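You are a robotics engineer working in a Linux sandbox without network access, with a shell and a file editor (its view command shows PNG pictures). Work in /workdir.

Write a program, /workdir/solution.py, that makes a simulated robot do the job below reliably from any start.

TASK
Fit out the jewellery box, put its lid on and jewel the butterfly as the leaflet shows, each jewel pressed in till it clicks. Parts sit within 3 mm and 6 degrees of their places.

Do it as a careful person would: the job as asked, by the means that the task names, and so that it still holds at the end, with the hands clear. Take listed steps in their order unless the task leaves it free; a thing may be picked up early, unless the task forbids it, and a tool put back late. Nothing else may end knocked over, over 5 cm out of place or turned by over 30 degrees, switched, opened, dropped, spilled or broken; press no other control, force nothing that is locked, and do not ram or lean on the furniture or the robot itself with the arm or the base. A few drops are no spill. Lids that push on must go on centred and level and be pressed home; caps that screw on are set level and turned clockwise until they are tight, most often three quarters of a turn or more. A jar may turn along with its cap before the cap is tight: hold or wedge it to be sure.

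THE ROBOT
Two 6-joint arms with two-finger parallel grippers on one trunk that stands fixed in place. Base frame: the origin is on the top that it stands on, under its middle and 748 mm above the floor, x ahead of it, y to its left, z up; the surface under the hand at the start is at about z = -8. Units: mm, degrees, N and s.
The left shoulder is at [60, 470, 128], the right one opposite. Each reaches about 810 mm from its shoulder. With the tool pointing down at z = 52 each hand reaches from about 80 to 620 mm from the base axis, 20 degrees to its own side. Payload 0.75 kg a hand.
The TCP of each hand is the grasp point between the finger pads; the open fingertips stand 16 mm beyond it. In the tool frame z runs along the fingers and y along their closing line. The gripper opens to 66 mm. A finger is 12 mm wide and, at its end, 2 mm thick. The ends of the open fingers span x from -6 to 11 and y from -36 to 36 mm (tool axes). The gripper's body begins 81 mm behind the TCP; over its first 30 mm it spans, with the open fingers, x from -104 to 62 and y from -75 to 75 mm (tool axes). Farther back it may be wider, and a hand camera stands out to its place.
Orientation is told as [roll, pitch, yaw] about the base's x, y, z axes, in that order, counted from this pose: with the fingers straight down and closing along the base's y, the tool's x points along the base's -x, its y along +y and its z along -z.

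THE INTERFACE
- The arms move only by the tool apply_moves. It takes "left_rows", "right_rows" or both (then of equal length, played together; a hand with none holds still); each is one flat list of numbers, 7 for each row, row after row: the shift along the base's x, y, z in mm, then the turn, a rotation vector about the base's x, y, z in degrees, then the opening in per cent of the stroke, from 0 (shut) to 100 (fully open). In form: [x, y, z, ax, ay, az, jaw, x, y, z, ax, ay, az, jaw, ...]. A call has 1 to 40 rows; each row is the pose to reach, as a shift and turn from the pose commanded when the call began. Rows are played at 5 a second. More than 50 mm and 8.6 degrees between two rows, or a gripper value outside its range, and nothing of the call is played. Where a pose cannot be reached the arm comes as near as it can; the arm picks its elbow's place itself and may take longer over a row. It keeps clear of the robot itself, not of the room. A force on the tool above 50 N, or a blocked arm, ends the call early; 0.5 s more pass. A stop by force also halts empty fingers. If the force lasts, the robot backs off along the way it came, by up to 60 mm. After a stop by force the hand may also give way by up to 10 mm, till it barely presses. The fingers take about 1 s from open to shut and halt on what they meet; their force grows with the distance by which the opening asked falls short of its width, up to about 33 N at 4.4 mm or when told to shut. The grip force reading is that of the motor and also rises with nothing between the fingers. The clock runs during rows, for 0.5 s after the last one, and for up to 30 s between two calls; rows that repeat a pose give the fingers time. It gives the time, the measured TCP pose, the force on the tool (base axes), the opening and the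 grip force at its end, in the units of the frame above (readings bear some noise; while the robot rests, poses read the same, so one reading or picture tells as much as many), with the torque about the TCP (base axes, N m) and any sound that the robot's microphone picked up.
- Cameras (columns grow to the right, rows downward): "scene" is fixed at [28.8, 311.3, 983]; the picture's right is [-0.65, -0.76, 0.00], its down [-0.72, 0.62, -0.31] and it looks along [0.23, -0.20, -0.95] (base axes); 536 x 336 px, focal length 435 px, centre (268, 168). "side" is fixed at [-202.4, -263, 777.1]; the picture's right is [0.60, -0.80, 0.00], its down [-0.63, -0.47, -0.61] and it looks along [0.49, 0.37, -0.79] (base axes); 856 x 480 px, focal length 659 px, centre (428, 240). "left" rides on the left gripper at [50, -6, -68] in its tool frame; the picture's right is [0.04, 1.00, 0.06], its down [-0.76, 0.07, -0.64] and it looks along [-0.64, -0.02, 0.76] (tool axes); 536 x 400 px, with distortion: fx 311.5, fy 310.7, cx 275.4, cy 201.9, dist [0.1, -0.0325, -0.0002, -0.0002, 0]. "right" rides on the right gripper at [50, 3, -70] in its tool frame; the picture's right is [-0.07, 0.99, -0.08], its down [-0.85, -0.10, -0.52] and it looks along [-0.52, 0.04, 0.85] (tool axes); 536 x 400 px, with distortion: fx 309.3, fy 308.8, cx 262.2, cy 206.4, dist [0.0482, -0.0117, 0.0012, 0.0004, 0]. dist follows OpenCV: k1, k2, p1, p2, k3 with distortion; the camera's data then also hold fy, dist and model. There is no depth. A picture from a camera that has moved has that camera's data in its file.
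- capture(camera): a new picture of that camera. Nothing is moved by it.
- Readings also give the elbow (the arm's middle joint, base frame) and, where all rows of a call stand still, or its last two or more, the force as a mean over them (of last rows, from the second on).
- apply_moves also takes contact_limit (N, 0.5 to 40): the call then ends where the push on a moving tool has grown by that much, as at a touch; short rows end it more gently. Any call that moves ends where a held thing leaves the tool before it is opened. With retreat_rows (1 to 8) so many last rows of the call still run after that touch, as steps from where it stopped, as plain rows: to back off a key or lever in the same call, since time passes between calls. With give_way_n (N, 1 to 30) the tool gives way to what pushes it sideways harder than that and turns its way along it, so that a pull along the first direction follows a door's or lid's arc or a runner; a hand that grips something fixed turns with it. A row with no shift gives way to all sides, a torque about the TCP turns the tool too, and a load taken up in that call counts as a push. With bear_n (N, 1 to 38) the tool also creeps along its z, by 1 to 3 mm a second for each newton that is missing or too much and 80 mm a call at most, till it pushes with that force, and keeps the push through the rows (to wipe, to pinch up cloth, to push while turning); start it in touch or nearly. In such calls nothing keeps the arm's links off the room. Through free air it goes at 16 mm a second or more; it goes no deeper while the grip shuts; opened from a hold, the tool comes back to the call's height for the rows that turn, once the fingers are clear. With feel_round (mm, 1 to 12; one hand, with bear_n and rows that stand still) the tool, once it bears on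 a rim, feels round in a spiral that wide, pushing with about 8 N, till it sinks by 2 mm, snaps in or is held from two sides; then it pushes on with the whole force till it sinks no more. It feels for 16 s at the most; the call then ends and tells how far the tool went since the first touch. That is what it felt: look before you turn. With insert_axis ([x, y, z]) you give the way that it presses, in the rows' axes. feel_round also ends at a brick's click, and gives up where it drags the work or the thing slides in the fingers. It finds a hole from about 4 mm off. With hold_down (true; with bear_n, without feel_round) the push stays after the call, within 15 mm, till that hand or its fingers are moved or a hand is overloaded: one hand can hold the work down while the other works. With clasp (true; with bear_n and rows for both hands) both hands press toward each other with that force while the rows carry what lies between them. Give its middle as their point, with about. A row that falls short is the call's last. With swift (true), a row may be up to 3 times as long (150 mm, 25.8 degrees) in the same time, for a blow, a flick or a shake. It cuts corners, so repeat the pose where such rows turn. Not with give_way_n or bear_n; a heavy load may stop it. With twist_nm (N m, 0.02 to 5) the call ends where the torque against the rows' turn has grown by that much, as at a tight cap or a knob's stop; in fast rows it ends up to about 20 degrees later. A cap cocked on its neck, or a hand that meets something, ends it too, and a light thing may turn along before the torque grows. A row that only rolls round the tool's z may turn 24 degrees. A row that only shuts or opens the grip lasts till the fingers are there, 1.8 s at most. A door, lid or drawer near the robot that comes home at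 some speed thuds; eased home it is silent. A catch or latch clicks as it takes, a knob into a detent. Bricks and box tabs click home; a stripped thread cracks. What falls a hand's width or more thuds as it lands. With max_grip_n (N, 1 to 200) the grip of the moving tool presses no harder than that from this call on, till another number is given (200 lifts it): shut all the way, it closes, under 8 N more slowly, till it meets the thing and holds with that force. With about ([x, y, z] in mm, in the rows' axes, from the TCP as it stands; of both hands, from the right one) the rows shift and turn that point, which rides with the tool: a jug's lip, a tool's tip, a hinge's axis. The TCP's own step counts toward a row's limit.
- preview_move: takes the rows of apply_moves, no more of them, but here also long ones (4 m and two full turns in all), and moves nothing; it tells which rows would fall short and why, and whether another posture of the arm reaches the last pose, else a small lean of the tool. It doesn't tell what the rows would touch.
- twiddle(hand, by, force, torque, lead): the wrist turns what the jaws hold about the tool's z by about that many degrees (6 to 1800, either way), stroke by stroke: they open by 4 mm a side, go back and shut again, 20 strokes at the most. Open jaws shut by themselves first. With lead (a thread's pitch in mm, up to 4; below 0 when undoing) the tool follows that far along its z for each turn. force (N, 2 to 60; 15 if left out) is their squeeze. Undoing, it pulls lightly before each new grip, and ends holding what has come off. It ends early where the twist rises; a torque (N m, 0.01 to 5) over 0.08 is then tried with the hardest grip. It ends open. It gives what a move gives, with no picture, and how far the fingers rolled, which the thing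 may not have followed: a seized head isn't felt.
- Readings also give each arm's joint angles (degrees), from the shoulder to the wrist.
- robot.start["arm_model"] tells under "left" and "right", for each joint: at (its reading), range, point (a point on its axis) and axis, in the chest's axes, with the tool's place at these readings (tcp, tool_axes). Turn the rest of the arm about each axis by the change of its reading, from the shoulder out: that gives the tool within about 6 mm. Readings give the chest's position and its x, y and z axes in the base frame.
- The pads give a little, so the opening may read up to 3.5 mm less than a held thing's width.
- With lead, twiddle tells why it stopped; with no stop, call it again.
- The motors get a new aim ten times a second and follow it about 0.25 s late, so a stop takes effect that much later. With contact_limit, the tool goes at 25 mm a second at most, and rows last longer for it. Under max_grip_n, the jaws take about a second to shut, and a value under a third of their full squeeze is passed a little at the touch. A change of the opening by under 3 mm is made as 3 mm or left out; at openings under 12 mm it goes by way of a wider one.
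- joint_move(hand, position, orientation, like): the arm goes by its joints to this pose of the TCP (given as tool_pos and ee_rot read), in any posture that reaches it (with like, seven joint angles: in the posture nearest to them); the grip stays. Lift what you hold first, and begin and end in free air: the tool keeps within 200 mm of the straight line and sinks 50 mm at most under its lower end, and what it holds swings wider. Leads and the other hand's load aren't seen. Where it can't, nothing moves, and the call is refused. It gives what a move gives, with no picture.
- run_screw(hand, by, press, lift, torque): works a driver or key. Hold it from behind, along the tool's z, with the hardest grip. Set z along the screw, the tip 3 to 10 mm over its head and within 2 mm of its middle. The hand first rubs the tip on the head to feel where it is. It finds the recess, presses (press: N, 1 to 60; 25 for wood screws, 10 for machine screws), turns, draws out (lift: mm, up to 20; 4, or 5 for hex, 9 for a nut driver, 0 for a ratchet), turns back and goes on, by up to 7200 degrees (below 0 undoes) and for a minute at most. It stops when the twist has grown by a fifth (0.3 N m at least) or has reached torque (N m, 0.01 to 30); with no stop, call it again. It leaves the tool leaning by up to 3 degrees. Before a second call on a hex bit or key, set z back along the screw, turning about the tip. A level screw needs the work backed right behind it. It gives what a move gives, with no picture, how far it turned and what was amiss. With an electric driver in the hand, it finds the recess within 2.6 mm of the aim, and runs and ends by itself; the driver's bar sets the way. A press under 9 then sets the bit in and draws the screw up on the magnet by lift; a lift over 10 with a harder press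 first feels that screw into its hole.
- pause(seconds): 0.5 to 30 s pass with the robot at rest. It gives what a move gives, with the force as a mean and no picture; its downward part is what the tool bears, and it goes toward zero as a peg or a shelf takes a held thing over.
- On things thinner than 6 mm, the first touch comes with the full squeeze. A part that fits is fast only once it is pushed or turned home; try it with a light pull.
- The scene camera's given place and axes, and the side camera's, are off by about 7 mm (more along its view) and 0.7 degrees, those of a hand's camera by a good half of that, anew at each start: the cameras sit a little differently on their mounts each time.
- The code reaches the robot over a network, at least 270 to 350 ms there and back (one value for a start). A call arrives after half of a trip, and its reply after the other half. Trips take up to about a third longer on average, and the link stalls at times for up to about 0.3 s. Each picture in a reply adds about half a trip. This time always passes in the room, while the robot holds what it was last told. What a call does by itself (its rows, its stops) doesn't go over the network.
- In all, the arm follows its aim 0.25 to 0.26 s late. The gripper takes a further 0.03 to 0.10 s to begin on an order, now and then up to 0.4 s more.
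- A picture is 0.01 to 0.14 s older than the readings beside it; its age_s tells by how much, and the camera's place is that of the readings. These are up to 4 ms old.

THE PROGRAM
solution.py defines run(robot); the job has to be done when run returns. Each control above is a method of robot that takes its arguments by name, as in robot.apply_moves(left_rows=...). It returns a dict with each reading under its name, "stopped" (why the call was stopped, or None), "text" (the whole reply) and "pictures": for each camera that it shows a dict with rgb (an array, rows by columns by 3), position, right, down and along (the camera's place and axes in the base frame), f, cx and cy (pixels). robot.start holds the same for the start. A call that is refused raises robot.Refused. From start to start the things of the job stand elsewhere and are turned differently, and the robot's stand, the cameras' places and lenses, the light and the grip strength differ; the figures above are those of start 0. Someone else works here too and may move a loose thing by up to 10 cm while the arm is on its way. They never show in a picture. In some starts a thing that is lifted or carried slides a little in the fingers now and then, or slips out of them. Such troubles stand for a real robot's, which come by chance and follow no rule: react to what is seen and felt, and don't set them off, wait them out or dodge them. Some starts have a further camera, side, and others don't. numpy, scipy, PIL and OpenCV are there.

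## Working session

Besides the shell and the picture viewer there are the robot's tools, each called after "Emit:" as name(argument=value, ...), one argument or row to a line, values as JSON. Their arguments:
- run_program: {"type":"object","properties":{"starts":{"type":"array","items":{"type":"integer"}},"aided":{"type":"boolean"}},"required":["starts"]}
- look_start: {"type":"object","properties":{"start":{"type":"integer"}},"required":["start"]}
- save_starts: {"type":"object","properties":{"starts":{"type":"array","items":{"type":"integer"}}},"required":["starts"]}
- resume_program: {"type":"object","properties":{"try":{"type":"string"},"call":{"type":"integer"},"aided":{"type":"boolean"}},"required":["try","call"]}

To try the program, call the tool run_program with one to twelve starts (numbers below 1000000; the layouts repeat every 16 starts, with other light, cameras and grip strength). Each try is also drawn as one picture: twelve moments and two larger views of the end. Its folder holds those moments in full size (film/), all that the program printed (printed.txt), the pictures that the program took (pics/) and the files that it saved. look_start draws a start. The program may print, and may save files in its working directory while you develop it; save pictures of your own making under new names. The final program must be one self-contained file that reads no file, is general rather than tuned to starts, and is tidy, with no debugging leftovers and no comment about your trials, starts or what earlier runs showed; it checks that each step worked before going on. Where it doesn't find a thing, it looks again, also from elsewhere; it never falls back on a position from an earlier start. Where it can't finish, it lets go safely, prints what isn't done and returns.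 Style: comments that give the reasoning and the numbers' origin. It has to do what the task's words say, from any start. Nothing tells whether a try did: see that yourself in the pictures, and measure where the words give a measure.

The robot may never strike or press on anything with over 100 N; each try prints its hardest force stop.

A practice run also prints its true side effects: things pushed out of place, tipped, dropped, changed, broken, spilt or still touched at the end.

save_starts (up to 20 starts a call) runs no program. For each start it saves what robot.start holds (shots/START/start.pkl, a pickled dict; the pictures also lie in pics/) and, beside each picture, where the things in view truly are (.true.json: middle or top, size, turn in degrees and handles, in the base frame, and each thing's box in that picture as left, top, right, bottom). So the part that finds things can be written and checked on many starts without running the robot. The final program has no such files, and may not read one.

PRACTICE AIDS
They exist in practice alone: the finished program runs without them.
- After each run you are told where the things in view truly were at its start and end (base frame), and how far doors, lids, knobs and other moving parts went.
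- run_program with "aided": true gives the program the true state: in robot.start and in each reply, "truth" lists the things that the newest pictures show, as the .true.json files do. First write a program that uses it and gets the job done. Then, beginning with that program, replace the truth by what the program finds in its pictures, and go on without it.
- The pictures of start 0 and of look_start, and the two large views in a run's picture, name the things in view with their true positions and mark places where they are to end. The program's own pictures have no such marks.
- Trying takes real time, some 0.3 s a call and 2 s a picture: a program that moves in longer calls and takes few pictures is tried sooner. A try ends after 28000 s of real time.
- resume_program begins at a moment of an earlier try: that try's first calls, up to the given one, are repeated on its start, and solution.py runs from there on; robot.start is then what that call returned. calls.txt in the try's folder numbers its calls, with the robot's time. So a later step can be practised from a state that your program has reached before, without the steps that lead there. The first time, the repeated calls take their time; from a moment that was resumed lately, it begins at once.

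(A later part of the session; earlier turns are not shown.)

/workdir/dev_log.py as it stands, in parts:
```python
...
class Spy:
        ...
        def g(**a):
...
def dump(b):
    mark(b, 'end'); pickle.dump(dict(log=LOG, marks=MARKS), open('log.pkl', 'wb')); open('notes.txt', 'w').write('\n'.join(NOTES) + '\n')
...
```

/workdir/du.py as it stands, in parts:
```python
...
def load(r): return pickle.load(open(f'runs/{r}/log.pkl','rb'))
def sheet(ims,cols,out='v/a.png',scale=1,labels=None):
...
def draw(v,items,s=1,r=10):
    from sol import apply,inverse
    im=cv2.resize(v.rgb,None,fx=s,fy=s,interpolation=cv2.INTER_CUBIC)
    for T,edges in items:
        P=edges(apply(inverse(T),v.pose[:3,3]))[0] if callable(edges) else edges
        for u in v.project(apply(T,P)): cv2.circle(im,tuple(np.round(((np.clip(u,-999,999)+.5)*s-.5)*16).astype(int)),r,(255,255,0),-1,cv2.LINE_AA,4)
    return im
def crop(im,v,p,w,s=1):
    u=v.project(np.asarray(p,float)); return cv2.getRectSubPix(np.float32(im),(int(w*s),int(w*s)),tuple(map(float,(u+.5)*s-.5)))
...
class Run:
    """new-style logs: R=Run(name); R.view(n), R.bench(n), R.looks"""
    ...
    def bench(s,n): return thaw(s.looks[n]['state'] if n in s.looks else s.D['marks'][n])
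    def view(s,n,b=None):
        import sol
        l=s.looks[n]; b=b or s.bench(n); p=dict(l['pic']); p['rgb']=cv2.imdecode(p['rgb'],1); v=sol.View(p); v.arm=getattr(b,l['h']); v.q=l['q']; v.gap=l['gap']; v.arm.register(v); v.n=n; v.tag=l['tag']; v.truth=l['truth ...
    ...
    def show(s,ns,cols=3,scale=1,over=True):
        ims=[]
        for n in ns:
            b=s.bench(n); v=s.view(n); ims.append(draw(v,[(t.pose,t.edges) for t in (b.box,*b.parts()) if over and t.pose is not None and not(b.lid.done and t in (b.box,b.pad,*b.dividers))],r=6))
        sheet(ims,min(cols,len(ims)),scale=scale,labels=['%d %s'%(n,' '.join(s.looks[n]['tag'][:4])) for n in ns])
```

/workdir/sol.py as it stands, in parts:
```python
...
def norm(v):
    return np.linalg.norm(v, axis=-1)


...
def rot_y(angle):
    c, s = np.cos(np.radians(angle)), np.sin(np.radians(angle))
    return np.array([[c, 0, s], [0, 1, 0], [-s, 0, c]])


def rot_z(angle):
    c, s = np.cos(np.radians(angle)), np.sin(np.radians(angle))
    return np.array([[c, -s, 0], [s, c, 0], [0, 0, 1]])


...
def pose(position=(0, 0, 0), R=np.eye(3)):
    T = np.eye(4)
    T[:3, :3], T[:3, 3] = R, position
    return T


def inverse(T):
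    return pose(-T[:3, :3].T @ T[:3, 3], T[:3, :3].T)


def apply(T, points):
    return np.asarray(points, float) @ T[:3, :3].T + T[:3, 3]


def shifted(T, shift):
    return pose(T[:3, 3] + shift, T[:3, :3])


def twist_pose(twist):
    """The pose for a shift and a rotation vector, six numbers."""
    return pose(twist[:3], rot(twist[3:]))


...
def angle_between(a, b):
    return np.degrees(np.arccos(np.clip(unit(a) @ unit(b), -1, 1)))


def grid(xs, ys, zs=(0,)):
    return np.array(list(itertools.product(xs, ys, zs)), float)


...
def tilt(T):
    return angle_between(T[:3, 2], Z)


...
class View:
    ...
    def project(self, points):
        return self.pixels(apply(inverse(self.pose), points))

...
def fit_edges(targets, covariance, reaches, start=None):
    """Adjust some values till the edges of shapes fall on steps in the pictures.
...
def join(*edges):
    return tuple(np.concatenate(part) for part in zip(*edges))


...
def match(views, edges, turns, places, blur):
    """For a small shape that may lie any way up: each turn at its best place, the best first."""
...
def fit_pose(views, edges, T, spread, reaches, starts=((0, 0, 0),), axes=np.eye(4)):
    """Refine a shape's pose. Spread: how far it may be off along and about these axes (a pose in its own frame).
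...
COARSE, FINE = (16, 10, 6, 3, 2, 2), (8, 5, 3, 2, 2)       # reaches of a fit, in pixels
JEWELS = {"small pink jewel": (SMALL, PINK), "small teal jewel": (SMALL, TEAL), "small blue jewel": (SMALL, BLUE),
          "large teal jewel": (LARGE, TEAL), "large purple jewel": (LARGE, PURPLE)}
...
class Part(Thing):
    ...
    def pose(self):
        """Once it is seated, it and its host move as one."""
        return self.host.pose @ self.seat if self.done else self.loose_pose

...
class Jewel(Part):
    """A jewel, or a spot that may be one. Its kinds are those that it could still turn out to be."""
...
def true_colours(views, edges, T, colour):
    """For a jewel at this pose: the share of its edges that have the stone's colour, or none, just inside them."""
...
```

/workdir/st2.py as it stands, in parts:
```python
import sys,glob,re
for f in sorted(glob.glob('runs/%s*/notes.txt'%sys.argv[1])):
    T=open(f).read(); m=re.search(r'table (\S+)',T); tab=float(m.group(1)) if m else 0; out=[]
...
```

```bash
cd /workdir && cat > t48.py <<'E'
# collect jewel inspections: views, start pose, truth
from du import *; from sol import *; import sys,glob,os
out=[]
for d in sorted(glob.glob('runs/02[0-9]_*')):
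    r=os.path.basename(d)
    try:
        R=Run(r); notes=[l for l in open(d+'/notes.txt') if ' inspect ' in l and ("'small" in l or "'large" in l)]
        ns=sorted(R.looks)
        for l in notes:
            n=int(l.split()[0]); n0=ns[ns.index(n)-1]; b=R.bench(n)
            views=[R.view(k,b) for k in (n0,n)]
            P=[p for p in b.jewels if p.lost and not p.done]
            p=min(P,key=lambda p:sum(norm(v.project(p.pose[:3,3])-(268,132)) for v in views))
            T=[t for t in R.looks[n]['truth']+R.looks[n0]['truth'] if t['name'].endswith('jewel')]
            t=min(T,key=lambda t:norm(t['centre']-p.pose[:3,3]),default=None)
            if t and norm(t['centre']-p.pose[:3,3])>22: t=None
            hosted=' off ' in l
            for v in views: v.rgb=np.uint8(v.rgb); v.arm=v.arm.name; v.truth=None
            if t and t['tilt']<5 and (n%5 or (hosted and n%2)) and 'FAILED' not in l: continue
            out.append(dict(r=r,n=n,views=views,pose=p.pose,kinds=p.kinds,t=t,hosted=hosted,note=l,table=b.table,board=b.board.pose))
    except Exception as e: print(r,repr(e)[:80])
print(len(out),sum(o['t'] is None for o in out),np.histogram([o['t']['tilt'] for o in out if o['t']],[0,5,60,80,110,150,181])[0]); pickle.dump(out,open('insp.pkl','wb'))
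E
export OMP_NUM_THREADS=1; time python3 t48.py 2>&1 | tail; ls -la insp.pkl
```

```text
485 233 [154  39   1  19  29  10]
-rw-r--r-- 1 agent agent 832791153 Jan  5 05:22 insp.pkl
real	0m17.981s
user	0m15.559s
sys	0m2.284s
```

```bash
cd /workdir && cat > t49.py <<'E'
# all hypotheses' fits for each jewel inspection
from du import *; from sol import *; import sys,time
S=pickle.load(open('insp.pkl','rb')); k=int(sys.argv[1]); out={}
for i,s in enumerate(S):
    if i%2!=k: continue
    views=[copy.copy(v) for v in s['views']]
    for v in views: v.rgb=np.float32(v.rgb)
    places = grid(*[np.arange(-10.5, 11, 1.5)] * 2, (-6, -3, 0, 3)) + s['pose'][:3, 3]; fits=[]
    if s['t'] and s['t']['tilt']<5 and i%6>1: continue
    for kind in JEWELS:
        radius, colour = JEWELS[kind]; edges = partial(jewel_edges, radius, colour)
        for slant, loose in ((0, 0), (74 - 3.3 * radius, 3), (68, 5), (93, 2), (132, 6), (180, 0)):
            turns = [rot_z(yaw) @ rot_y(slant) for yaw in range(0, 360, 20 if loose else 360)]
            for T in match(views, edges, turns, places, 0.8)[:2]:
                fit = fit_pose(views, edges, T, (3, 3, 2, 3 * loose + 0.01, loose + 0.01, 0.01), FINE)
                fits.append((kind,fit.pose,fit.share,fit.found,true_colours(views, edges, fit.pose, colour)))
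    out[i]=fits
pickle.dump(out,open('fits%d.pkl'%k,'wb'))
E
export OMP_NUM_THREADS=1; time (python3 t49.py 0 & python3 t49.py 1; wait) 2>&1 | tail
```

```text
Still running in the background as job /tmp/bash_jobs.1000/4dd47982c72a (pid 8909).
```

```bash
cd /workdir; cat /tmp/bash_jobs.1000/4dd47982c72a/{rc,stdout,stderr} 2>&1 | tail; ls -la fits*.pkl; pgrep -af t49
```

```text
0

real	14m0.930s
user	25m30.953s
sys	1m37.431s
-rw-r--r-- 1 agent agent 2116671 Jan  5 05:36 fits0.pkl
-rw-r--r-- 1 agent agent 2172660 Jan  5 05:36 fits1.pkl
```

```bash
cd /workdir && cat > t50.py <<'E'
from du import *; from sol import *; import sys,time
np.set_printoptions(precision=2)
S=pickle.load(open('insp.pkl','rb')); F={**pickle.load(open('fits0.pkl','rb')),**pickle.load(open('fits1.pkl','rb'))}
rows=[]
for i,fits in sorted(F.items()):
    s=S[i]; t=s['t']
    f=max(fits,key=lambda f:f[2]*f[4]*(1.25 if tilt(f[1])<5 else 1))
    J=Jewel([f[0]],f[1]); low=apply(f[1],J.hull)[:,2].min()-s['table']
    base=angle_between(*[v.pose[:3,3]-f[1][:3,3] for v in s['views']])
    rows.append((t is not None,f[2]*f[4],'%3d %s:%d %-12s t%3d sh %.2f n%3d col %.2f w %.2f low %5.1f x %3d base %2d | %s'%(i,s['r'].replace('start',''),s['n'],f[0][:12],tilt(f[1]),f[2],f[3],f[4],f[2]*f[4],low,f[1][0,3],base,t and '%s t%d d%.0f'%(t['name'][:12],t['tilt'],norm(t['centre']-s['pose'][:3,3])))))
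print('FALSE');  [print(r[2]) for r in sorted([r for r in rows if not r[0]],key=lambda r:-r[1])[:30]]
print('TRUE');  [print(r[2]) for r in sorted([r for r in rows if r[0]],key=lambda r:r[1])[:45]]
E
python3 t50.py
```

```text
FALSE
284 022_67:796 large teal j t177 sh 1.00 n152 col 0.99 w 0.99 low   0.3 x 290 base 26 | None
275 022_67:677 small blue j t  0 sh 1.00 n 99 col 0.99 w 0.99 low  53.8 x 248 base 27 | None
270 022_67:555 small teal j t  0 sh 0.99 n 90 col 0.99 w 0.98 low   3.4 x 284 base 27 | None
274 022_67:642 small blue j t  0 sh 0.99 n 89 col 0.99 w 0.98 low   6.1 x 286 base 27 | None
271 022_67:592 small teal j t  0 sh 0.98 n 89 col 0.99 w 0.97 low  53.4 x 266 base 27 | None
272 022_67:598 small teal j t  0 sh 0.98 n 89 col 0.99 w 0.97 low   3.6 x 237 base 27 | None
273 022_67:636 small teal j t  0 sh 0.97 n 89 col 0.99 w 0.96 low  53.4 x 311 base 28 | None
277 022_67:719 small blue j t  0 sh 0.97 n 89 col 0.99 w 0.96 low  54.9 x 352 base 28 | None
281 022_67:767 small pink j t  0 sh 0.97 n 85 col 0.99 w 0.96 low  53.7 x 331 base 27 | None
279 022_67:758 large teal j t  0 sh 0.96 n120 col 0.99 w 0.95 low  52.9 x 256 base 28 | None
282 022_67:771 small pink j t  0 sh 0.96 n 97 col 0.99 w 0.95 low  54.4 x 276 base 26 | None
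278 022_67:725 large teal j t  0 sh 0.93 n116 col 0.98 w 0.91 low   3.9 x 279 base 27 | None
269 022_67:551 large teal j t  0 sh 0.92 n115 col 0.97 w 0.89 low   3.9 x 279 base 27 | None
276 022_67:681 small blue j t  0 sh 0.98 n 90 col 0.87 w 0.85 low   9.1 x 272 base 28 | None
443 023_74:785 small pink j t134 sh 0.72 n 91 col 0.99 w 0.72 low   9.6 x 500 base  0 | None
432 023_74:695 small pink j t179 sh 0.84 n106 col 0.79 w 0.66 low  11.2 x 434 base  8 | None
440 023_74:758 large teal j t179 sh 0.62 n 95 col 0.99 w 0.62 low  -1.0 x 329 base 27 | None
191 021_59:509 large teal j t125 sh 0.62 n 95 col 0.99 w 0.61 low   5.7 x 508 base 20 | None
189 021_59:499 small pink j t130 sh 0.60 n 78 col 0.99 w 0.60 low   9.6 x 492 base  0 | None
434 023_74:712 large teal j t133 sh 0.60 n 98 col 0.97 w 0.59 low  -2.2 x 363 base 27 | None
439 023_74:753 large teal j t179 sh 0.59 n 90 col 0.99 w 0.59 low  -0.9 x 296 base 26 | None
415 023_74:506 small teal j t136 sh 0.73 n 93 col 0.80 w 0.58 low   8.4 x 415 base 27 | None
 17 020_38:783 small teal j t135 sh 0.59 n 74 col 0.99 w 0.58 low  -0.4 x 481 base 22 | None
433 023_74:708 large teal j t 96 sh 0.58 n 89 col 0.99 w 0.58 low   7.8 x 439 base 25 | None
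441 023_74:763 small pink j t131 sh 0.75 n 95 col 0.76 w 0.58 low   9.5 x 498 base  0 | None
365 022_74:1276 large teal j t142 sh 0.64 n 97 col 0.89 w 0.57 low   7.4 x 418 base 29 | None
438 023_74:748 small pink j t133 sh 0.60 n 76 col 0.95 w 0.57 low  53.9 x 201 base 26 | None
414 023_74:501 small pink j t128 sh 0.69 n 87 col 0.81 w 0.56 low   8.4 x 414 base 29 | None
442 023_74:775 small blue j t125 sh 0.67 n 98 col 0.84 w 0.56 low  11.4 x 490 base 22 | None
416 023_74:523 large teal j t142 sh 0.64 n 98 col 0.87 w 0.56 low   5.7 x 423 base 29 | None
TRUE
430 023_74:686 large teal j t137 sh 0.61 n 93 col 0.99 w 0.61 low  -2.1 x 278 base 27 | small pink j t123 d5
253 022_54:919 large purple t 94 sh 0.74 n145 col 0.84 w 0.62 low  -3.3 x 139 base 27 | large purple t93 d2
214 021_62:633 small pink j t179 sh 0.63 n 80 col 0.99 w 0.63 low   3.5 x 130 base 29 | small blue j t93 d3
155 021_38:895 large purple t 93 sh 0.86 n170 col 0.75 w 0.64 low  -0.1 x 144 base 27 | large purple t93 d6
484 023_86:829 large purple t 93 sh 0.74 n160 col 0.89 w 0.66 low  -0.2 x 141 base 27 | large purple t93 d4
385 023_41:668 small blue j t130 sh 0.85 n127 col 0.81 w 0.69 low   2.9 x 270 base 27 | small blue j t134 d4
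255 022_57:482 small pink j t 93 sh 0.74 n131 col 0.94 w 0.69 low   0.2 x 175 base 27 | small pink j t93 d8
221 021_62:735 small blue j t 90 sh 0.86 n165 col 0.83 w 0.72 low   0.3 x 131 base 25 | small blue j t93 d8
156 021_41:447 small pink j t126 sh 0.85 n123 col 0.85 w 0.72 low   2.1 x 186 base 27 | small pink j t130 d6
222 021_62:761 small blue j t 92 sh 0.84 n157 col 0.86 w 0.73 low   1.0 x 129 base 29 | small blue j t93 d2
 89 020_41:1099 small pink j t127 sh 0.87 n142 col 0.87 w 0.75 low   1.7 x 187 base 27 | small pink j t130 d4
218 021_62:667 small teal j t 91 sh 0.90 n163 col 0.85 w 0.76 low   0.7 x 131 base 26 | small blue j t93 d7
465 023_82:638 small blue j t 96 sh 0.83 n149 col 0.92 w 0.77 low   0.5 x 281 base 26 | small blue j t93 d7
147 021_34:643 small blue j t 96 sh 0.84 n158 col 0.91 w 0.77 low   0.3 x 269 base 26 | small blue j t93 d9
379 023_41:419 small pink j t127 sh 0.92 n130 col 0.85 w 0.77 low   1.2 x 187 base 30 | small pink j t130 d4
 25 020_38:1010 small pink j t 91 sh 0.89 n141 col 0.88 w 0.78 low   2.1 x 209 base 26 | small pink j t93 d4
389 023_57:418 small pink j t 92 sh 0.81 n130 col 0.96 w 0.78 low  -0.2 x 175 base 31 | small pink j t93 d8
234 022_49:437 small pink j t 91 sh 0.92 n143 col 0.86 w 0.79 low   1.6 x 164 base 28 | small pink j t93 d11
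226 022_41:429 small pink j t127 sh 0.92 n131 col 0.86 w 0.79 low   1.1 x 186 base 30 | small pink j t130 d5
180 021_58:449 small pink j t 94 sh 0.81 n128 col 0.98 w 0.79 low   0.7 x 285 base 26 | small pink j t93 d6
229 022_41:469 small pink j t127 sh 0.90 n140 col 0.88 w 0.79 low   1.1 x 186 base 27 | small pink j t130 d2
230 022_41:482 small pink j t127 sh 0.90 n139 col 0.88 w 0.79 low   1.1 x 186 base 28 | small pink j t130 d2
 79 020_41:951 small pink j t127 sh 0.89 n136 col 0.90 w 0.80 low   1.6 x 187 base 26 | small pink j t130 d4
 40 020_41:493 small pink j t127 sh 0.88 n136 col 0.90 w 0.80 low   1.5 x 187 base 27 | small pink j t130 d5
161 021_41:502 small pink j t127 sh 0.90 n140 col 0.88 w 0.80 low   1.2 x 186 base 27 | small pink j t130 d2
227 022_41:443 small pink j t127 sh 0.90 n140 col 0.88 w 0.80 low   0.9 x 186 base 27 | small pink j t130 d2
 36 020_41:456 small pink j t127 sh 0.89 n118 col 0.90 w 0.80 low   1.5 x 187 base 26 | small pink j t130 d4
199 021_59:607 small pink j t131 sh 0.94 n133 col 0.86 w 0.81 low   1.1 x 455 base 21 | small pink j t134 d6
 59 020_41:742 small pink j t127 sh 0.90 n138 col 0.91 w 0.82 low   1.6 x 187 base 27 | small pink j t130 d4
158 021_41:469 small pink j t127 sh 0.93 n144 col 0.88 w 0.82 low   0.4 x 186 base 27 | small pink j t130 d2
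231 022_41:495 small pink j t127 sh 0.92 n142 col 0.89 w 0.82 low   1.0 x 186 base 28 | small pink j t130 d2
259 022_57:605 large teal j t  0 sh 0.89 n122 col 0.92 w 0.82 low   2.9 x 286 base 29 | large teal j t0 d5
 80 020_41:962 small pink j t127 sh 0.92 n146 col 0.89 w 0.82 low   1.8 x 187 base 28 | small pink j t130 d2
157 021_41:458 small pink j t127 sh 0.93 n144 col 0.88 w 0.82 low   1.5 x 186 base 29 | small pink j t130 d2
159 021_41:480 small pink j t127 sh 0.93 n144 col 0.88 w 0.82 low   1.3 x 186 base 28 | small pink j t130 d2
228 022_41:456 small pink j t127 sh 0.92 n143 col 0.89 w 0.82 low   0.5 x 186 base 28 | small pink j t130 d2
136 021_33:497 small pink j t 93 sh 0.86 n156 col 0.97 w 0.83 low  -1.5 x 158 base 27 | small pink j t93 d9
 84 020_41:999 small pink j t127 sh 0.94 n144 col 0.89 w 0.83 low   1.5 x 187 base 27 | small pink j t130 d5
100 020_41:1250 small pink j t127 sh 0.92 n135 col 0.91 w 0.83 low   2.1 x 187 base 27 | small pink j t130 d4
 52 020_41:642 small pink j t127 sh 0.93 n141 col 0.90 w 0.84 low   1.6 x 187 base 27 | small pink j t130 d5
241 022_50:698 small blue j t 92 sh 0.91 n172 col 0.92 w 0.84 low  -2.8 x 276 base 25 | small blue j t93 d9
160 021_41:491 small pink j t127 sh 0.95 n147 col 0.88 w 0.84 low   0.9 x 186 base 28 | small pink j t130 d2
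  0 020_32:545 large teal j t  0 sh 0.85 n105 col 0.99 w 0.84 low   4.4 x 251 base 27 | large teal j t0 d7
 97 020_41:1154 small pink j t128 sh 0.93 n140 col 0.91 w 0.85 low   1.2 x 187 base 26 | small pink j t130 d5
 66 020_41:791 small pink j t128 sh 0.93 n141 col 0.91 w 0.85 low   0.8 x 187 base 27 | small pink j t130 d5
```

```bash
cd /workdir && cat > t51.py <<'E'
from du import *; from sol import *; import sys,time
S=pickle.load(open('insp.pkl','rb')); F={**pickle.load(open('fits0.pkl','rb')),**pickle.load(open('fits1.pkl','rb'))}
ims=[];L=[]
for i in map(int,sys.argv[1:]):
    s=S[i]; t=s['t']; fits=F[i]
    if t: fits=[f for f in fits if f[0]==t['name'] and abs(tilt(f[1])-t['tilt'])<20] or fits
    f=max(fits,key=lambda f:f[2]); print(i,f[0],tilt(f[1]),f[2:],f[1][:3,3])
    for v in s['views']:
        w=45*v.focal[0]/norm(f[1][:3,3]-v.pose[:3,3])
        for it in ([],[(f[1],partial(jewel_edges,*JEWELS[f[0]]))]):
            ims.append(cv2.resize(crop(draw(v,it,4,20),v,f[1][:3,3],w,4),(300,300))); L.append(i)
sheet(ims,4,labels=L)
E
python3 t51.py 430 214 253 255
```

```text
430 small pink jewel 120.482333545641 (np.float64(0.7707006369426752), np.int64(121), np.float64(0.7468354430379747)) [ 279.97 -228.76    8.9 ]
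214 small blue jewel 88.9649815754835 (np.float64(0.7175141242937854), np.int64(127), np.float64(0.7821229050279329)) [131.28  26.57   5.03]
253 large purple jewel 94.58119205444805 (np.float64(0.7360406091370558), np.int64(145), np.float64(0.8442211055276382)) [139.6  -41.59   3.26]
255 small pink jewel 93.70791545534868 (np.float64(0.7359550561797753), np.int64(131), np.float64(0.9441340782122905)) [175.04 -90.15   3.5 ]
```

View /workdir/v/a.png

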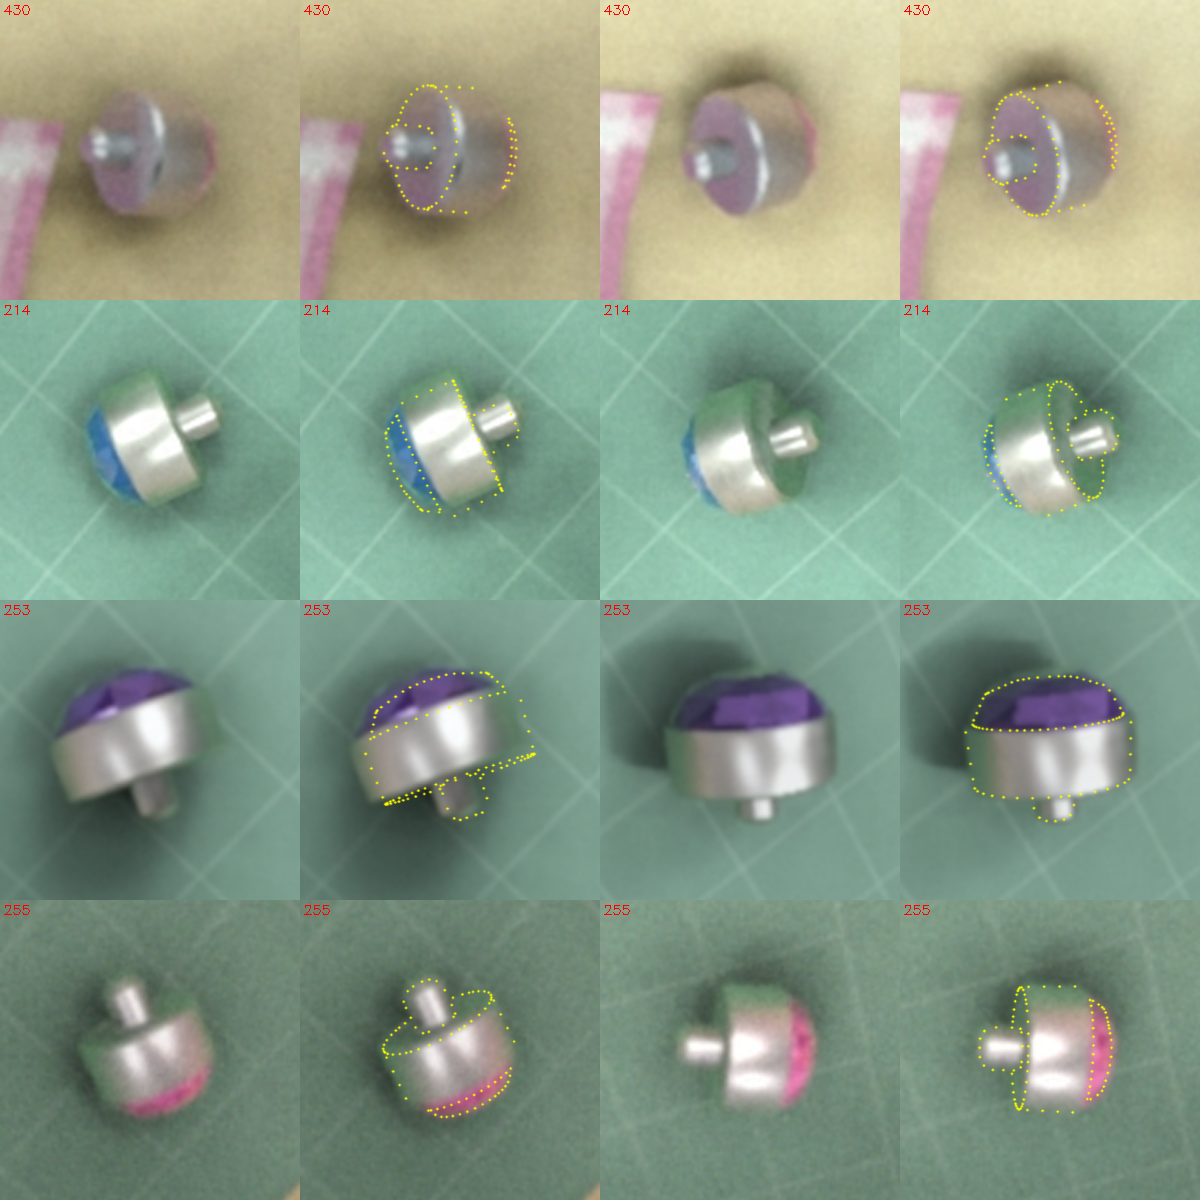

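```bash
cd /workdir && cat > t52.py <<'E'
from du import *; from sol import *; import sys,time,os
np.set_printoptions(precision=2)
if not os.path.exists('insp_s.pkl'):
    S=pickle.load(open('insp.pkl','rb'))
    for s in S: s['views']=[v.pose for v in s['views']]
    pickle.dump(S,open('insp_s.pkl','wb'))
S=pickle.load(open('insp_s.pkl','rb')); F={**pickle.load(open('fits0.pkl','rb')),**pickle.load(open('fits1.pkl','rb'))}
H={k:Jewel([k],np.eye(4)).hull for k in JEWELS}
F={i:[(*f,tilt(f[1]),apply(f[1],H[f[0]])[:,2].min()-S[i]['table']) for f in fs] for i,fs in F.items() if S[i]['t'] or S[i]['r']!='022_start67'}
for name,W in dict(old=lambda f:f[2]*f[4],sq=lambda f:f[2]*f[4]**.5,p7=lambda f:f[2]*f[4]**.7,p3=lambda f:f[2]*f[4]**.35).items():
    tr=[];fa=[]
    for i,fits in F.items():
        t=S[i]['t']; f=max(fits,key=lambda f:W(f)*(1.25 if f[5]<5 else 1))
        if t:
            ok=abs(f[5]-t['tilt'])<15 and (f[0]==t['name'] or f[5]>115 and f[0][:5]==t['name'][:5])
            rival=max(W(g)*(1.25 if g[5]<5 else 1) for g in fits if not(abs(g[5]-t['tilt'])<15 and (g[0]==t['name'] or g[5]>115 and g[0][:5]==t['name'][:5])))
            tr.append((W(f),i,ok,W(f)*(1.25 if f[5]<5 else 1)-rival,t['tilt']))
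        else: fa.append((W(f),i,f[6],f[2]))
    print(name); print(' true',' '.join('%d:%.2f%s'%(i,w,''if ok else'!') for w,i,ok,*_ in sorted(tr)[:10]),'wrong',[i for w,i,ok,*_ in tr if not ok])
    print(' margins',' '.join('%d:%.2f(t%d)'%(x[1],x[3],x[4]) for x in sorted(tr,key=lambda x:x[3])[:12]))
    print(' false',' '.join('%d:%.2f(h%.0f s%.2f)'%(i,w,h,s) for w,i,h,s in sorted(fa)[::-1][:16]))
E
python3 t52.py
```

```text
old
 true 430:0.61! 253:0.62 214:0.63! 155:0.64 484:0.66 385:0.69 255:0.69 221:0.72 156:0.72 222:0.73 wrong [214, 218, 430]
 margins 214:0.00(t93) 218:0.00(t93) 430:0.00(t123) 222:0.02(t93) 454:0.04(t43) 221:0.04(t93) 89:0.06(t130) 484:0.07(t93) 385:0.11(t134) 213:0.11(t180) 116:0.11(t43) 156:0.11(t130)
 false 443:0.72(h10 s0.72) 432:0.66(h11 s0.84) 440:0.62(h-1 s0.62) 191:0.61(h6 s0.62) 189:0.60(h10 s0.60) 434:0.59(h-2 s0.60) 439:0.59(h-1 s0.59) 415:0.58(h8 s0.73) 17:0.58(h-0 s0.59) 433:0.58(h8 s0.58) 441:0.58(h10 s0.75) 365:0.57(h7 s0.64) 438:0.57(h54 s0.60) 414:0.56(h8 s0.69) 442:0.56(h11 s0.67) 416:0.56(h6 s0.64)
sq
 true 214:0.64 430:0.67 253:0.68 484:0.70 255:0.72 155:0.74 385:0.77 222:0.78 156:0.79 221:0.79 wrong [218]
 margins 218:0.00(t93) 222:0.01(t93) 214:0.01(t93) 221:0.03(t93) 454:0.04(t43) 430:0.06(t123) 116:0.06(t43) 484:0.07(t93) 466:0.10(t43) 255:0.11(t93) 213:0.11(t180) 89:0.11(t130)
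 false 432:0.75(h11 s0.84) 443:0.72(h10 s0.72) 441:0.66(h10 s0.75) 415:0.65(h8 s0.73) 440:0.62(h-1 s0.62) 414:0.62(h8 s0.69) 198:0.62(h3 s0.78) 191:0.61(h6 s0.62) 405:0.61(h9 s0.68) 442:0.61(h11 s0.67) 365:0.60(h7 s0.64) 416:0.60(h6 s0.64) 189:0.60(h10 s0.60) 434:0.60(h-2 s0.60) 439:0.59(h-1 s0.59) 17:0.58(h-0 s0.59)
p7
 true 430:0.63 214:0.63! 253:0.65 484:0.68 155:0.70 255:0.71 385:0.74 222:0.76 221:0.76 156:0.76 wrong [214, 218]
 margins 214:0.00(t93) 218:0.00(t93) 222:0.01(t93) 430:0.02(t123) 221:0.03(t93) 454:0.04(t43) 484:0.07(t93) 116:0.08(t43) 89:0.09(t130) 466:0.11(t43) 213:0.11(t180) 255:0.12(t93)
 false 443:0.72(h10 s0.72) 432:0.71(h11 s0.84) 415:0.63(h8 s0.73) 441:0.62(h10 s0.75) 440:0.62(h-1 s0.62) 191:0.61(h6 s0.62) 414:0.60(h8 s0.69) 189:0.60(h10 s0.60) 434:0.59(h-2 s0.60) 442:0.59(h11 s0.67) 439:0.59(h-1 s0.59) 365:0.59(h7 s0.64) 405:0.59(h5 s0.66) 416:0.58(h6 s0.64) 17:0.58(h-0 s0.59) 198:0.58(h-1 s0.69)
p3
 true 214:0.66 253:0.69 430:0.70 484:0.71 255:0.72 155:0.78 385:0.79 180:0.80 389:0.80 222:0.80! wrong [218, 222]
 margins 218:0.00(t93) 222:0.00(t93) 214:0.02(t93) 221:0.02(t93) 454:0.04(t43) 116:0.04(t43) 484:0.07(t93) 430:0.09(t123) 466:0.09(t43) 255:0.10(t93) 213:0.11(t180) 89:0.13(t130)
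 false 432:0.77(h11 s0.84) 443:0.72(h10 s0.72) 441:0.69(h10 s0.75) 415:0.68(h8 s0.73) 198:0.66(h3 s0.78) 414:0.64(h8 s0.69) 405:0.63(h9 s0.68) 442:0.63(h11 s0.67) 440:0.62(h-1 s0.62) 190:0.62(h7 s0.72) 191:0.61(h6 s0.62) 416:0.61(h6 s0.64) 365:0.61(h7 s0.64) 434:0.60(h-1 s0.62) 189:0.60(h10 s0.60) 95:0.60(h7 s0.66)
```

```bash
cd /workdir && cat > t53.py <<'E'
from du import *; from sol import *; import sys,time,sol,os
if not os.path.exists('insp_h.pkl'):
    S=pickle.load(open('insp.pkl','rb')); pickle.dump({i:S[i] for i in [214,430,253,484,255,155,385,222,156,221,218,180,389,465,147,454,116,466,213,432,443,441,415,440,414,198,191,405,442,365,434,439,17,438]},open('insp_h.pkl','wb')); del S
S=pickle.load(open('insp_h.pkl','rb'))
def fp(views, edges, T, spread, reaches, sl):
    def place(k, values):
        slip = values[6 + 2 * k:][:2] if k < len(views) - 1 else (0, 0)
        return shifted(seen[k] @ twist_pose(values[:6]), (*slip, 0))
    seen = [inverse(view.pose) @ T for view in views]
    targets = [(view, edges, partial(place, k)) for k, view in enumerate(views)]
    fit=fit_edges(targets,np.diag(np.r_[spread, sl*np.ones(2 * len(views) - 2)] ** 2),reaches)
    fit.pose = T @ twist_pose(fit.values[:6]); return fit
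sl=float(sys.argv[1])
for i,s in S.items():
    views=[copy.copy(v) for v in s['views']]; t=s['t']
    for v in views: v.rgb=np.float32(v.rgb)
    places = grid(*[np.arange(-10.5, 11, 1.5)] * 2, (-6, -3, 0, 3)) + s['pose'][:3, 3]; fits=[]
    for kind in JEWELS:
        radius, colour = JEWELS[kind]; edges = partial(jewel_edges, radius, colour)
        for slant, loose in ((0, 0), (74 - 3.3 * radius, 3), (68, 5), (93, 2), (132, 6), (180, 0)):
            turns = [rot_z(yaw) @ rot_y(slant) for yaw in range(0, 360, 20 if loose else 360)]
            for T in match(views, edges, turns, places, 0.8)[:2]:
                fit = fp(views, edges, T, (3, 3, 2, 3 * loose + 0.01, loose + 0.01, 0.01), FINE, sl)
                fits.append((kind,fit.pose,fit.share,fit.values[6:],true_colours(views, edges, fit.pose, colour)))
    W=lambda f:f[2]*f[4]**.5
    f=max(fits,key=lambda f:W(f)*(1.25 if tilt(f[1])<5 else 1))
    print('%3d %-12s t%3d sh %.2f col %.2f w %.2f slip %.1f | %s'%(i,f[0][:12],tilt(f[1]),f[2],f[4],W(f),norm(f[3]),t and '%s t%d'%(t['name'][:12],t['tilt'])),flush=True)
E
export OMP_NUM_THREADS=1; python3 t53.py 1 | head -1; (python3 t53.py 1 > o1.txt & python3 t53.py 2.5 > o2.txt; wait); paste o1.txt o2.txt | cut -c1-150
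```

```text
214 small blue j t 86 sh 0.70 col 0.83 w 0.64 slip 0.6 | small blue j t93
214 small blue j t 86 sh 0.70 col 0.83 w 0.64 slip 0.6 | small blue j t93	214 small teal j t 88 sh 0.73 col 0.90 w 0.69 slip 1.4 | small blue j t93
430 small pink j t120 sh 0.77 col 0.75 w 0.67 slip 0.7 | small pink j t123	430 small pink j t120 sh 0.76 col 0.75 w 0.66 slip 0.8 | small pink j t123
253 large purple t 94 sh 0.74 col 0.84 w 0.68 slip 1.3 | large purple t93	253 large purple t 94 sh 0.74 col 0.86 w 0.69 slip 2.3 | large purple t93
484 large purple t 93 sh 0.74 col 0.89 w 0.70 slip 0.7 | large purple t93	484 large purple t 93 sh 0.73 col 0.89 w 0.69 slip 0.9 | large purple t93
255 small pink j t 93 sh 0.74 col 0.94 w 0.72 slip 0.5 | small pink j t93	255 small pink j t 93 sh 0.73 col 0.94 w 0.71 slip 0.6 | small pink j t93
155 large purple t 93 sh 0.86 col 0.75 w 0.74 slip 0.3 | large purple t93	155 large purple t 93 sh 0.86 col 0.75 w 0.74 slip 0.4 | large purple t93
385 small blue j t130 sh 0.86 col 0.80 w 0.77 slip 0.7 | small blue j t134	385 small blue j t130 sh 0.87 col 0.81 w 0.78 slip 0.8 | small blue j t134
222 small blue j t 92 sh 0.84 col 0.86 w 0.78 slip 0.1 | small blue j t93	222 small blue j t 92 sh 0.85 col 0.86 w 0.79 slip 0.1 | small blue j t93
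156 small pink j t126 sh 0.85 col 0.85 w 0.79 slip 0.4 | small pink j t130	156 small teal j t125 sh 0.87 col 0.85 w 0.80 slip 1.3 | small pink j t130
221 small blue j t 90 sh 0.86 col 0.83 w 0.79 slip 0.6 | small blue j t93	221 small blue j t 90 sh 0.87 col 0.83 w 0.79 slip 0.6 | small blue j t93
218 small teal j t 91 sh 0.90 col 0.85 w 0.83 slip 0.4 | small blue j t93	218 small teal j t 91 sh 0.92 col 0.84 w 0.84 slip 0.4 | small blue j t93
180 small pink j t 94 sh 0.81 col 0.98 w 0.80 slip 0.5 | small pink j t93	180 small pink j t 94 sh 0.79 col 0.98 w 0.79 slip 0.7 | small pink j t93
389 small pink j t 92 sh 0.81 col 0.96 w 0.79 slip 0.4 | small pink j t93	389 small pink j t 92 sh 0.81 col 0.95 w 0.79 slip 0.6 | small pink j t93
465 small blue j t 96 sh 0.83 col 0.92 w 0.80 slip 0.6 | small blue j t93	465 small blue j t 96 sh 0.83 col 0.92 w 0.80 slip 0.8 | small blue j t93
147 small blue j t 96 sh 0.84 col 0.91 w 0.81 slip 0.2 | small blue j t93	147 small blue j t 96 sh 0.83 col 0.91 w 0.80 slip 0.2 | small blue j t93
454 small pink j t 44 sh 0.99 col 0.99 w 0.99 slip 0.3 | small pink j t43	454 small pink j t 47 sh 0.99 col 0.99 w 0.99 slip 0.6 | small pink j t43
116 small blue j t 44 sh 0.94 col 0.99 w 0.94 slip 0.6 | small blue j t43	116 small blue j t 44 sh 0.96 col 0.99 w 0.96 slip 0.8 | small blue j t43
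466 small blue j t 42 sh 0.98 col 0.99 w 0.98 slip 0.2 | small blue j t43	466 small blue j t 42 sh 0.98 col 0.99 w 0.98 slip 0.2 | small blue j t43
213 small pink j t179 sh 0.91 col 0.99 w 0.91 slip 0.3 | small blue j t180	213 small pink j t179 sh 0.91 col 0.99 w 0.91 slip 0.3 | small blue j t180
432 small pink j t179 sh 0.84 col 0.79 w 0.75 slip 2.3 | None	432 small pink j t179 sh 0.87 col 0.76 w 0.75 slip 2.6 | None
443 small pink j t134 sh 0.72 col 0.99 w 0.72 slip 0.7 | None	443 small pink j t139 sh 0.70 col 0.99 w 0.70 slip 0.5 | None
441 small pink j t131 sh 0.75 col 0.76 w 0.66 slip 1.2 | None	441 large teal j t 92 sh 0.72 col 0.75 w 0.62 slip 1.4 | None
415 small teal j t136 sh 0.73 col 0.80 w 0.65 slip 1.0 | None	415 small blue j t137 sh 0.69 col 0.78 w 0.61 slip 1.5 | None
440 large teal j t179 sh 0.62 col 0.99 w 0.62 slip 1.8 | None	440 large teal j t179 sh 0.61 col 0.99 w 0.60 slip 2.2 | None
414 small pink j t128 sh 0.69 col 0.81 w 0.62 slip 0.3 | None	414 small pink j t129 sh 0.67 col 0.80 w 0.60 slip 0.5 | None
198 small pink j t179 sh 0.78 col 0.63 w 0.62 slip 0.3 | None	198 small pink j t179 sh 0.75 col 0.63 w 0.60 slip 0.4 | None
191 large teal j t125 sh 0.62 col 0.99 w 0.61 slip 0.6 | None	191 large teal j t124 sh 0.57 col 0.99 w 0.56 slip 0.9 | None
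405 small pink j t179 sh 0.68 col 0.80 w 0.61 slip 0.9 | None	405 small pink j t179 sh 0.72 col 0.82 w 0.65 slip 1.8 | None
442 small blue j t125 sh 0.67 col 0.84 w 0.61 slip 1.4 | None	442 small pink j t179 sh 0.62 col 0.99 w 0.62 slip 4.4 | None
365 large teal j t142 sh 0.64 col 0.89 w 0.60 slip 0.8 | None	365 large teal j t138 sh 0.62 col 0.89 w 0.58 slip 1.2 | None
434 large teal j t133 sh 0.60 col 0.97 w 0.60 slip 0.9 | None	434 large teal j t136 sh 0.61 col 0.99 w 0.61 slip 1.9 | None
439 large teal j t179 sh 0.59 col 0.99 w 0.59 slip 0.5 | None	439 small pink j t179 sh 0.60 col 0.99 w 0.60 slip 0.8 | None
 17 small teal j t135 sh 0.59 col 0.99 w 0.58 slip 0.4 | None	 17 small teal j t138 sh 0.56 col 0.99 w 0.56 slip 1.3 | None
438 small pink j t133 sh 0.60 col 0.95 w 0.58 slip 1.6 | None	438 small pink j t132 sh 0.60 col 0.99 w 0.60 slip 3.4 | NoneTraceback (most recent call last):
  File "/workdir/t53.py", line 27, in <module>
    print('%3d %-12s t%3d sh %.2f col %.2f w %.2f slip %.1f | %s'%(i,f[0][:12],tilt(f[1]),f[2],f[4],W(f),norm(f[3]),t and '%s t%d'%(t['name'][:12],t['tilt'])),flush=True)
    ~~~~~^^^^^^^^^^^^^^^^^^^^^^^^^^^^^^^^^^^^^^^^^^^^^^^^^^^^^^^^^^^^^^^^^^^^^^^^^^^^^^^^^^^^^^^^^^^^^^^^^^^^^^^^^^^^^^^^^^^^^^^^^^^^^^^^^^^^^^^^^^^^^^^^^^^^^^^^^^^^^^^^^
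BrokenPipeError: [Errno 32] Broken pipe
Exception ignored on flushing sys.stdout:
BrokenPipeError: [Errno 32] Broken pipe
```

```bash
cd /workdir && python3 - <<'E'
import glob,re,numpy as np,collections
D=collections.defaultdict(list)
for f in sorted(glob.glob('runs/02[0-3]_*/notes.txt')):
    for l in open(f):
        m=re.match(r'(\d+) \d+s track (.*) (\d) (True|FAILED) ([\d.]+)/(\d+) \[(.*)\]',l)
        if m and m[4]=='True':
            v=np.array(m[7].split(),float); D[m[2].split()[-1],m[3]].append((np.hypot(*v[:2]),f[5:].split('/')[0].replace('start','')+':'+m[1],m[5],m[6]))
for k,v in sorted(D.items()):
    v.sort(reverse=True); print(k,len(v),np.percentile([x[0] for x in v],[50,90,99]).round(1),' '.join('%.1f@%s(%s/%s)'%x for x in v[:6]))
E
export OMP_NUM_THREADS=1 && python3 -c "
from du import *
R=Run('023_start90')
R.show([223,225,264],cols=3)
"
```

```text
('box', '1') 293 [0.3 0.6 1.6] 2.9@020_34:361(0.89/115) 2.0@020_42:430(0.68/73) 1.6@023_90:457(0.78/39) 1.6@023_90:415(0.81/42) 1.6@022_67:298(0.95/122) 1.2@023_90:465(0.86/43)
('box', '3') 552 [0.4 1.5 4.5] 10.9@020_34:373(0.79/139) 9.4@023_90:223(0.92/80) 8.8@020_36:504(0.90/365) 8.6@020_36:488(0.79/53) 7.4@022_75:383(0.97/146) 5.1@020_41:267(0.88/476)
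('box', '4') 55 [0.4 0.9 1.1] 1.1@022_41:328(0.91/582) 1.0@021_53:309(0.93/563) 0.9@022_78:1119(0.90/621) 0.9@020_42:447(0.91/365) 0.9@022_49:332(0.90/629) 0.9@021_59:347(0.95/550)
('divider', '1') 154 [0.2 0.4 1. ] 1.3@022_57:254(0.93/54) 1.0@022_57:215(1.00/58) 1.0@021_62:170(1.00/62) 0.9@021_62:210(1.00/68) 0.7@020_42:202(0.90/80) 0.7@023_81:272(0.99/67)
('divider', '3') 154 [0.4 1.  1.9] 4.2@022_57:252(0.93/54) 2.1@021_62:127(0.85/61) 1.7@020_33:132(1.00/73) 1.6@022_78:129(1.00/82) 1.6@021_61:127(0.99/86) 1.3@023_86:128(0.86/70)
('jewel', '1') 500 [0.2 0.4 1.2] 1.7@020_38:751(0.96/45) 1.5@023_74:512(0.70/51) 1.3@022_54:524(0.71/29) 1.2@020_38:1043(0.98/40) 1.2@023_75:633(0.73/40) 1.2@023_74:791(0.59/37)
('jewel', '3') 509 [0.6 1.6 3.7] 7.4@023_74:767(0.56/35) 6.2@022_57:540(0.55/24) 6.2@022_57:527(0.60/26) 5.8@023_74:700(0.52/42) 5.6@020_38:749(0.98/40) 3.7@023_74:789(0.57/36)
('lid', '1') 478 [0.2 0.4 0.8] 1.1@020_51:909(0.88/28) 0.9@020_46:966(1.00/30) 0.9@020_46:1075(1.00/54) 0.9@020_42:1166(0.96/67) 0.8@021_62:1068(1.00/45) 0.7@020_47:1025(1.00/41)
('lid', '3') 874 [0.4 1.  2.2] 7.5@020_38:1209(0.63/111) 5.5@020_42:1188(0.64/178) 3.1@021_58:897(0.86/68) 2.9@020_42:1009(0.98/364) 2.6@020_36:633(1.00/397) 2.6@021_38:962(0.84/136)
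('lid', '4') 17 [0.3 0.6 0.9] 0.9@021_58:920(0.94/365) 0.7@021_56:888(1.00/253) 0.6@021_62:1001(1.00/197) 0.6@020_47:1201(0.96/381) 0.5@020_36:1001(0.99/190) 0.4@020_32:977(0.99/193)
('pad', '1') 101 [0.2 0.4 0.7] 1.6@022_75:375(0.55/86) 0.7@020_41:303(0.68/106) 0.6@020_42:550(0.79/120) 0.5@023_67:297(0.79/123) 0.5@021_62:280(0.87/135) 0.5@022_68:276(0.91/142)
('pad', '3') 102 [0.4 0.9 1.2] 1.3@022_75:417(0.89/140) 1.2@022_41:255(0.81/83) 1.1@021_41:290(0.94/146) 1.1@020_36:518(0.65/84) 1.1@023_78:257(0.72/109) 1.1@020_41:276(0.85/87)
```

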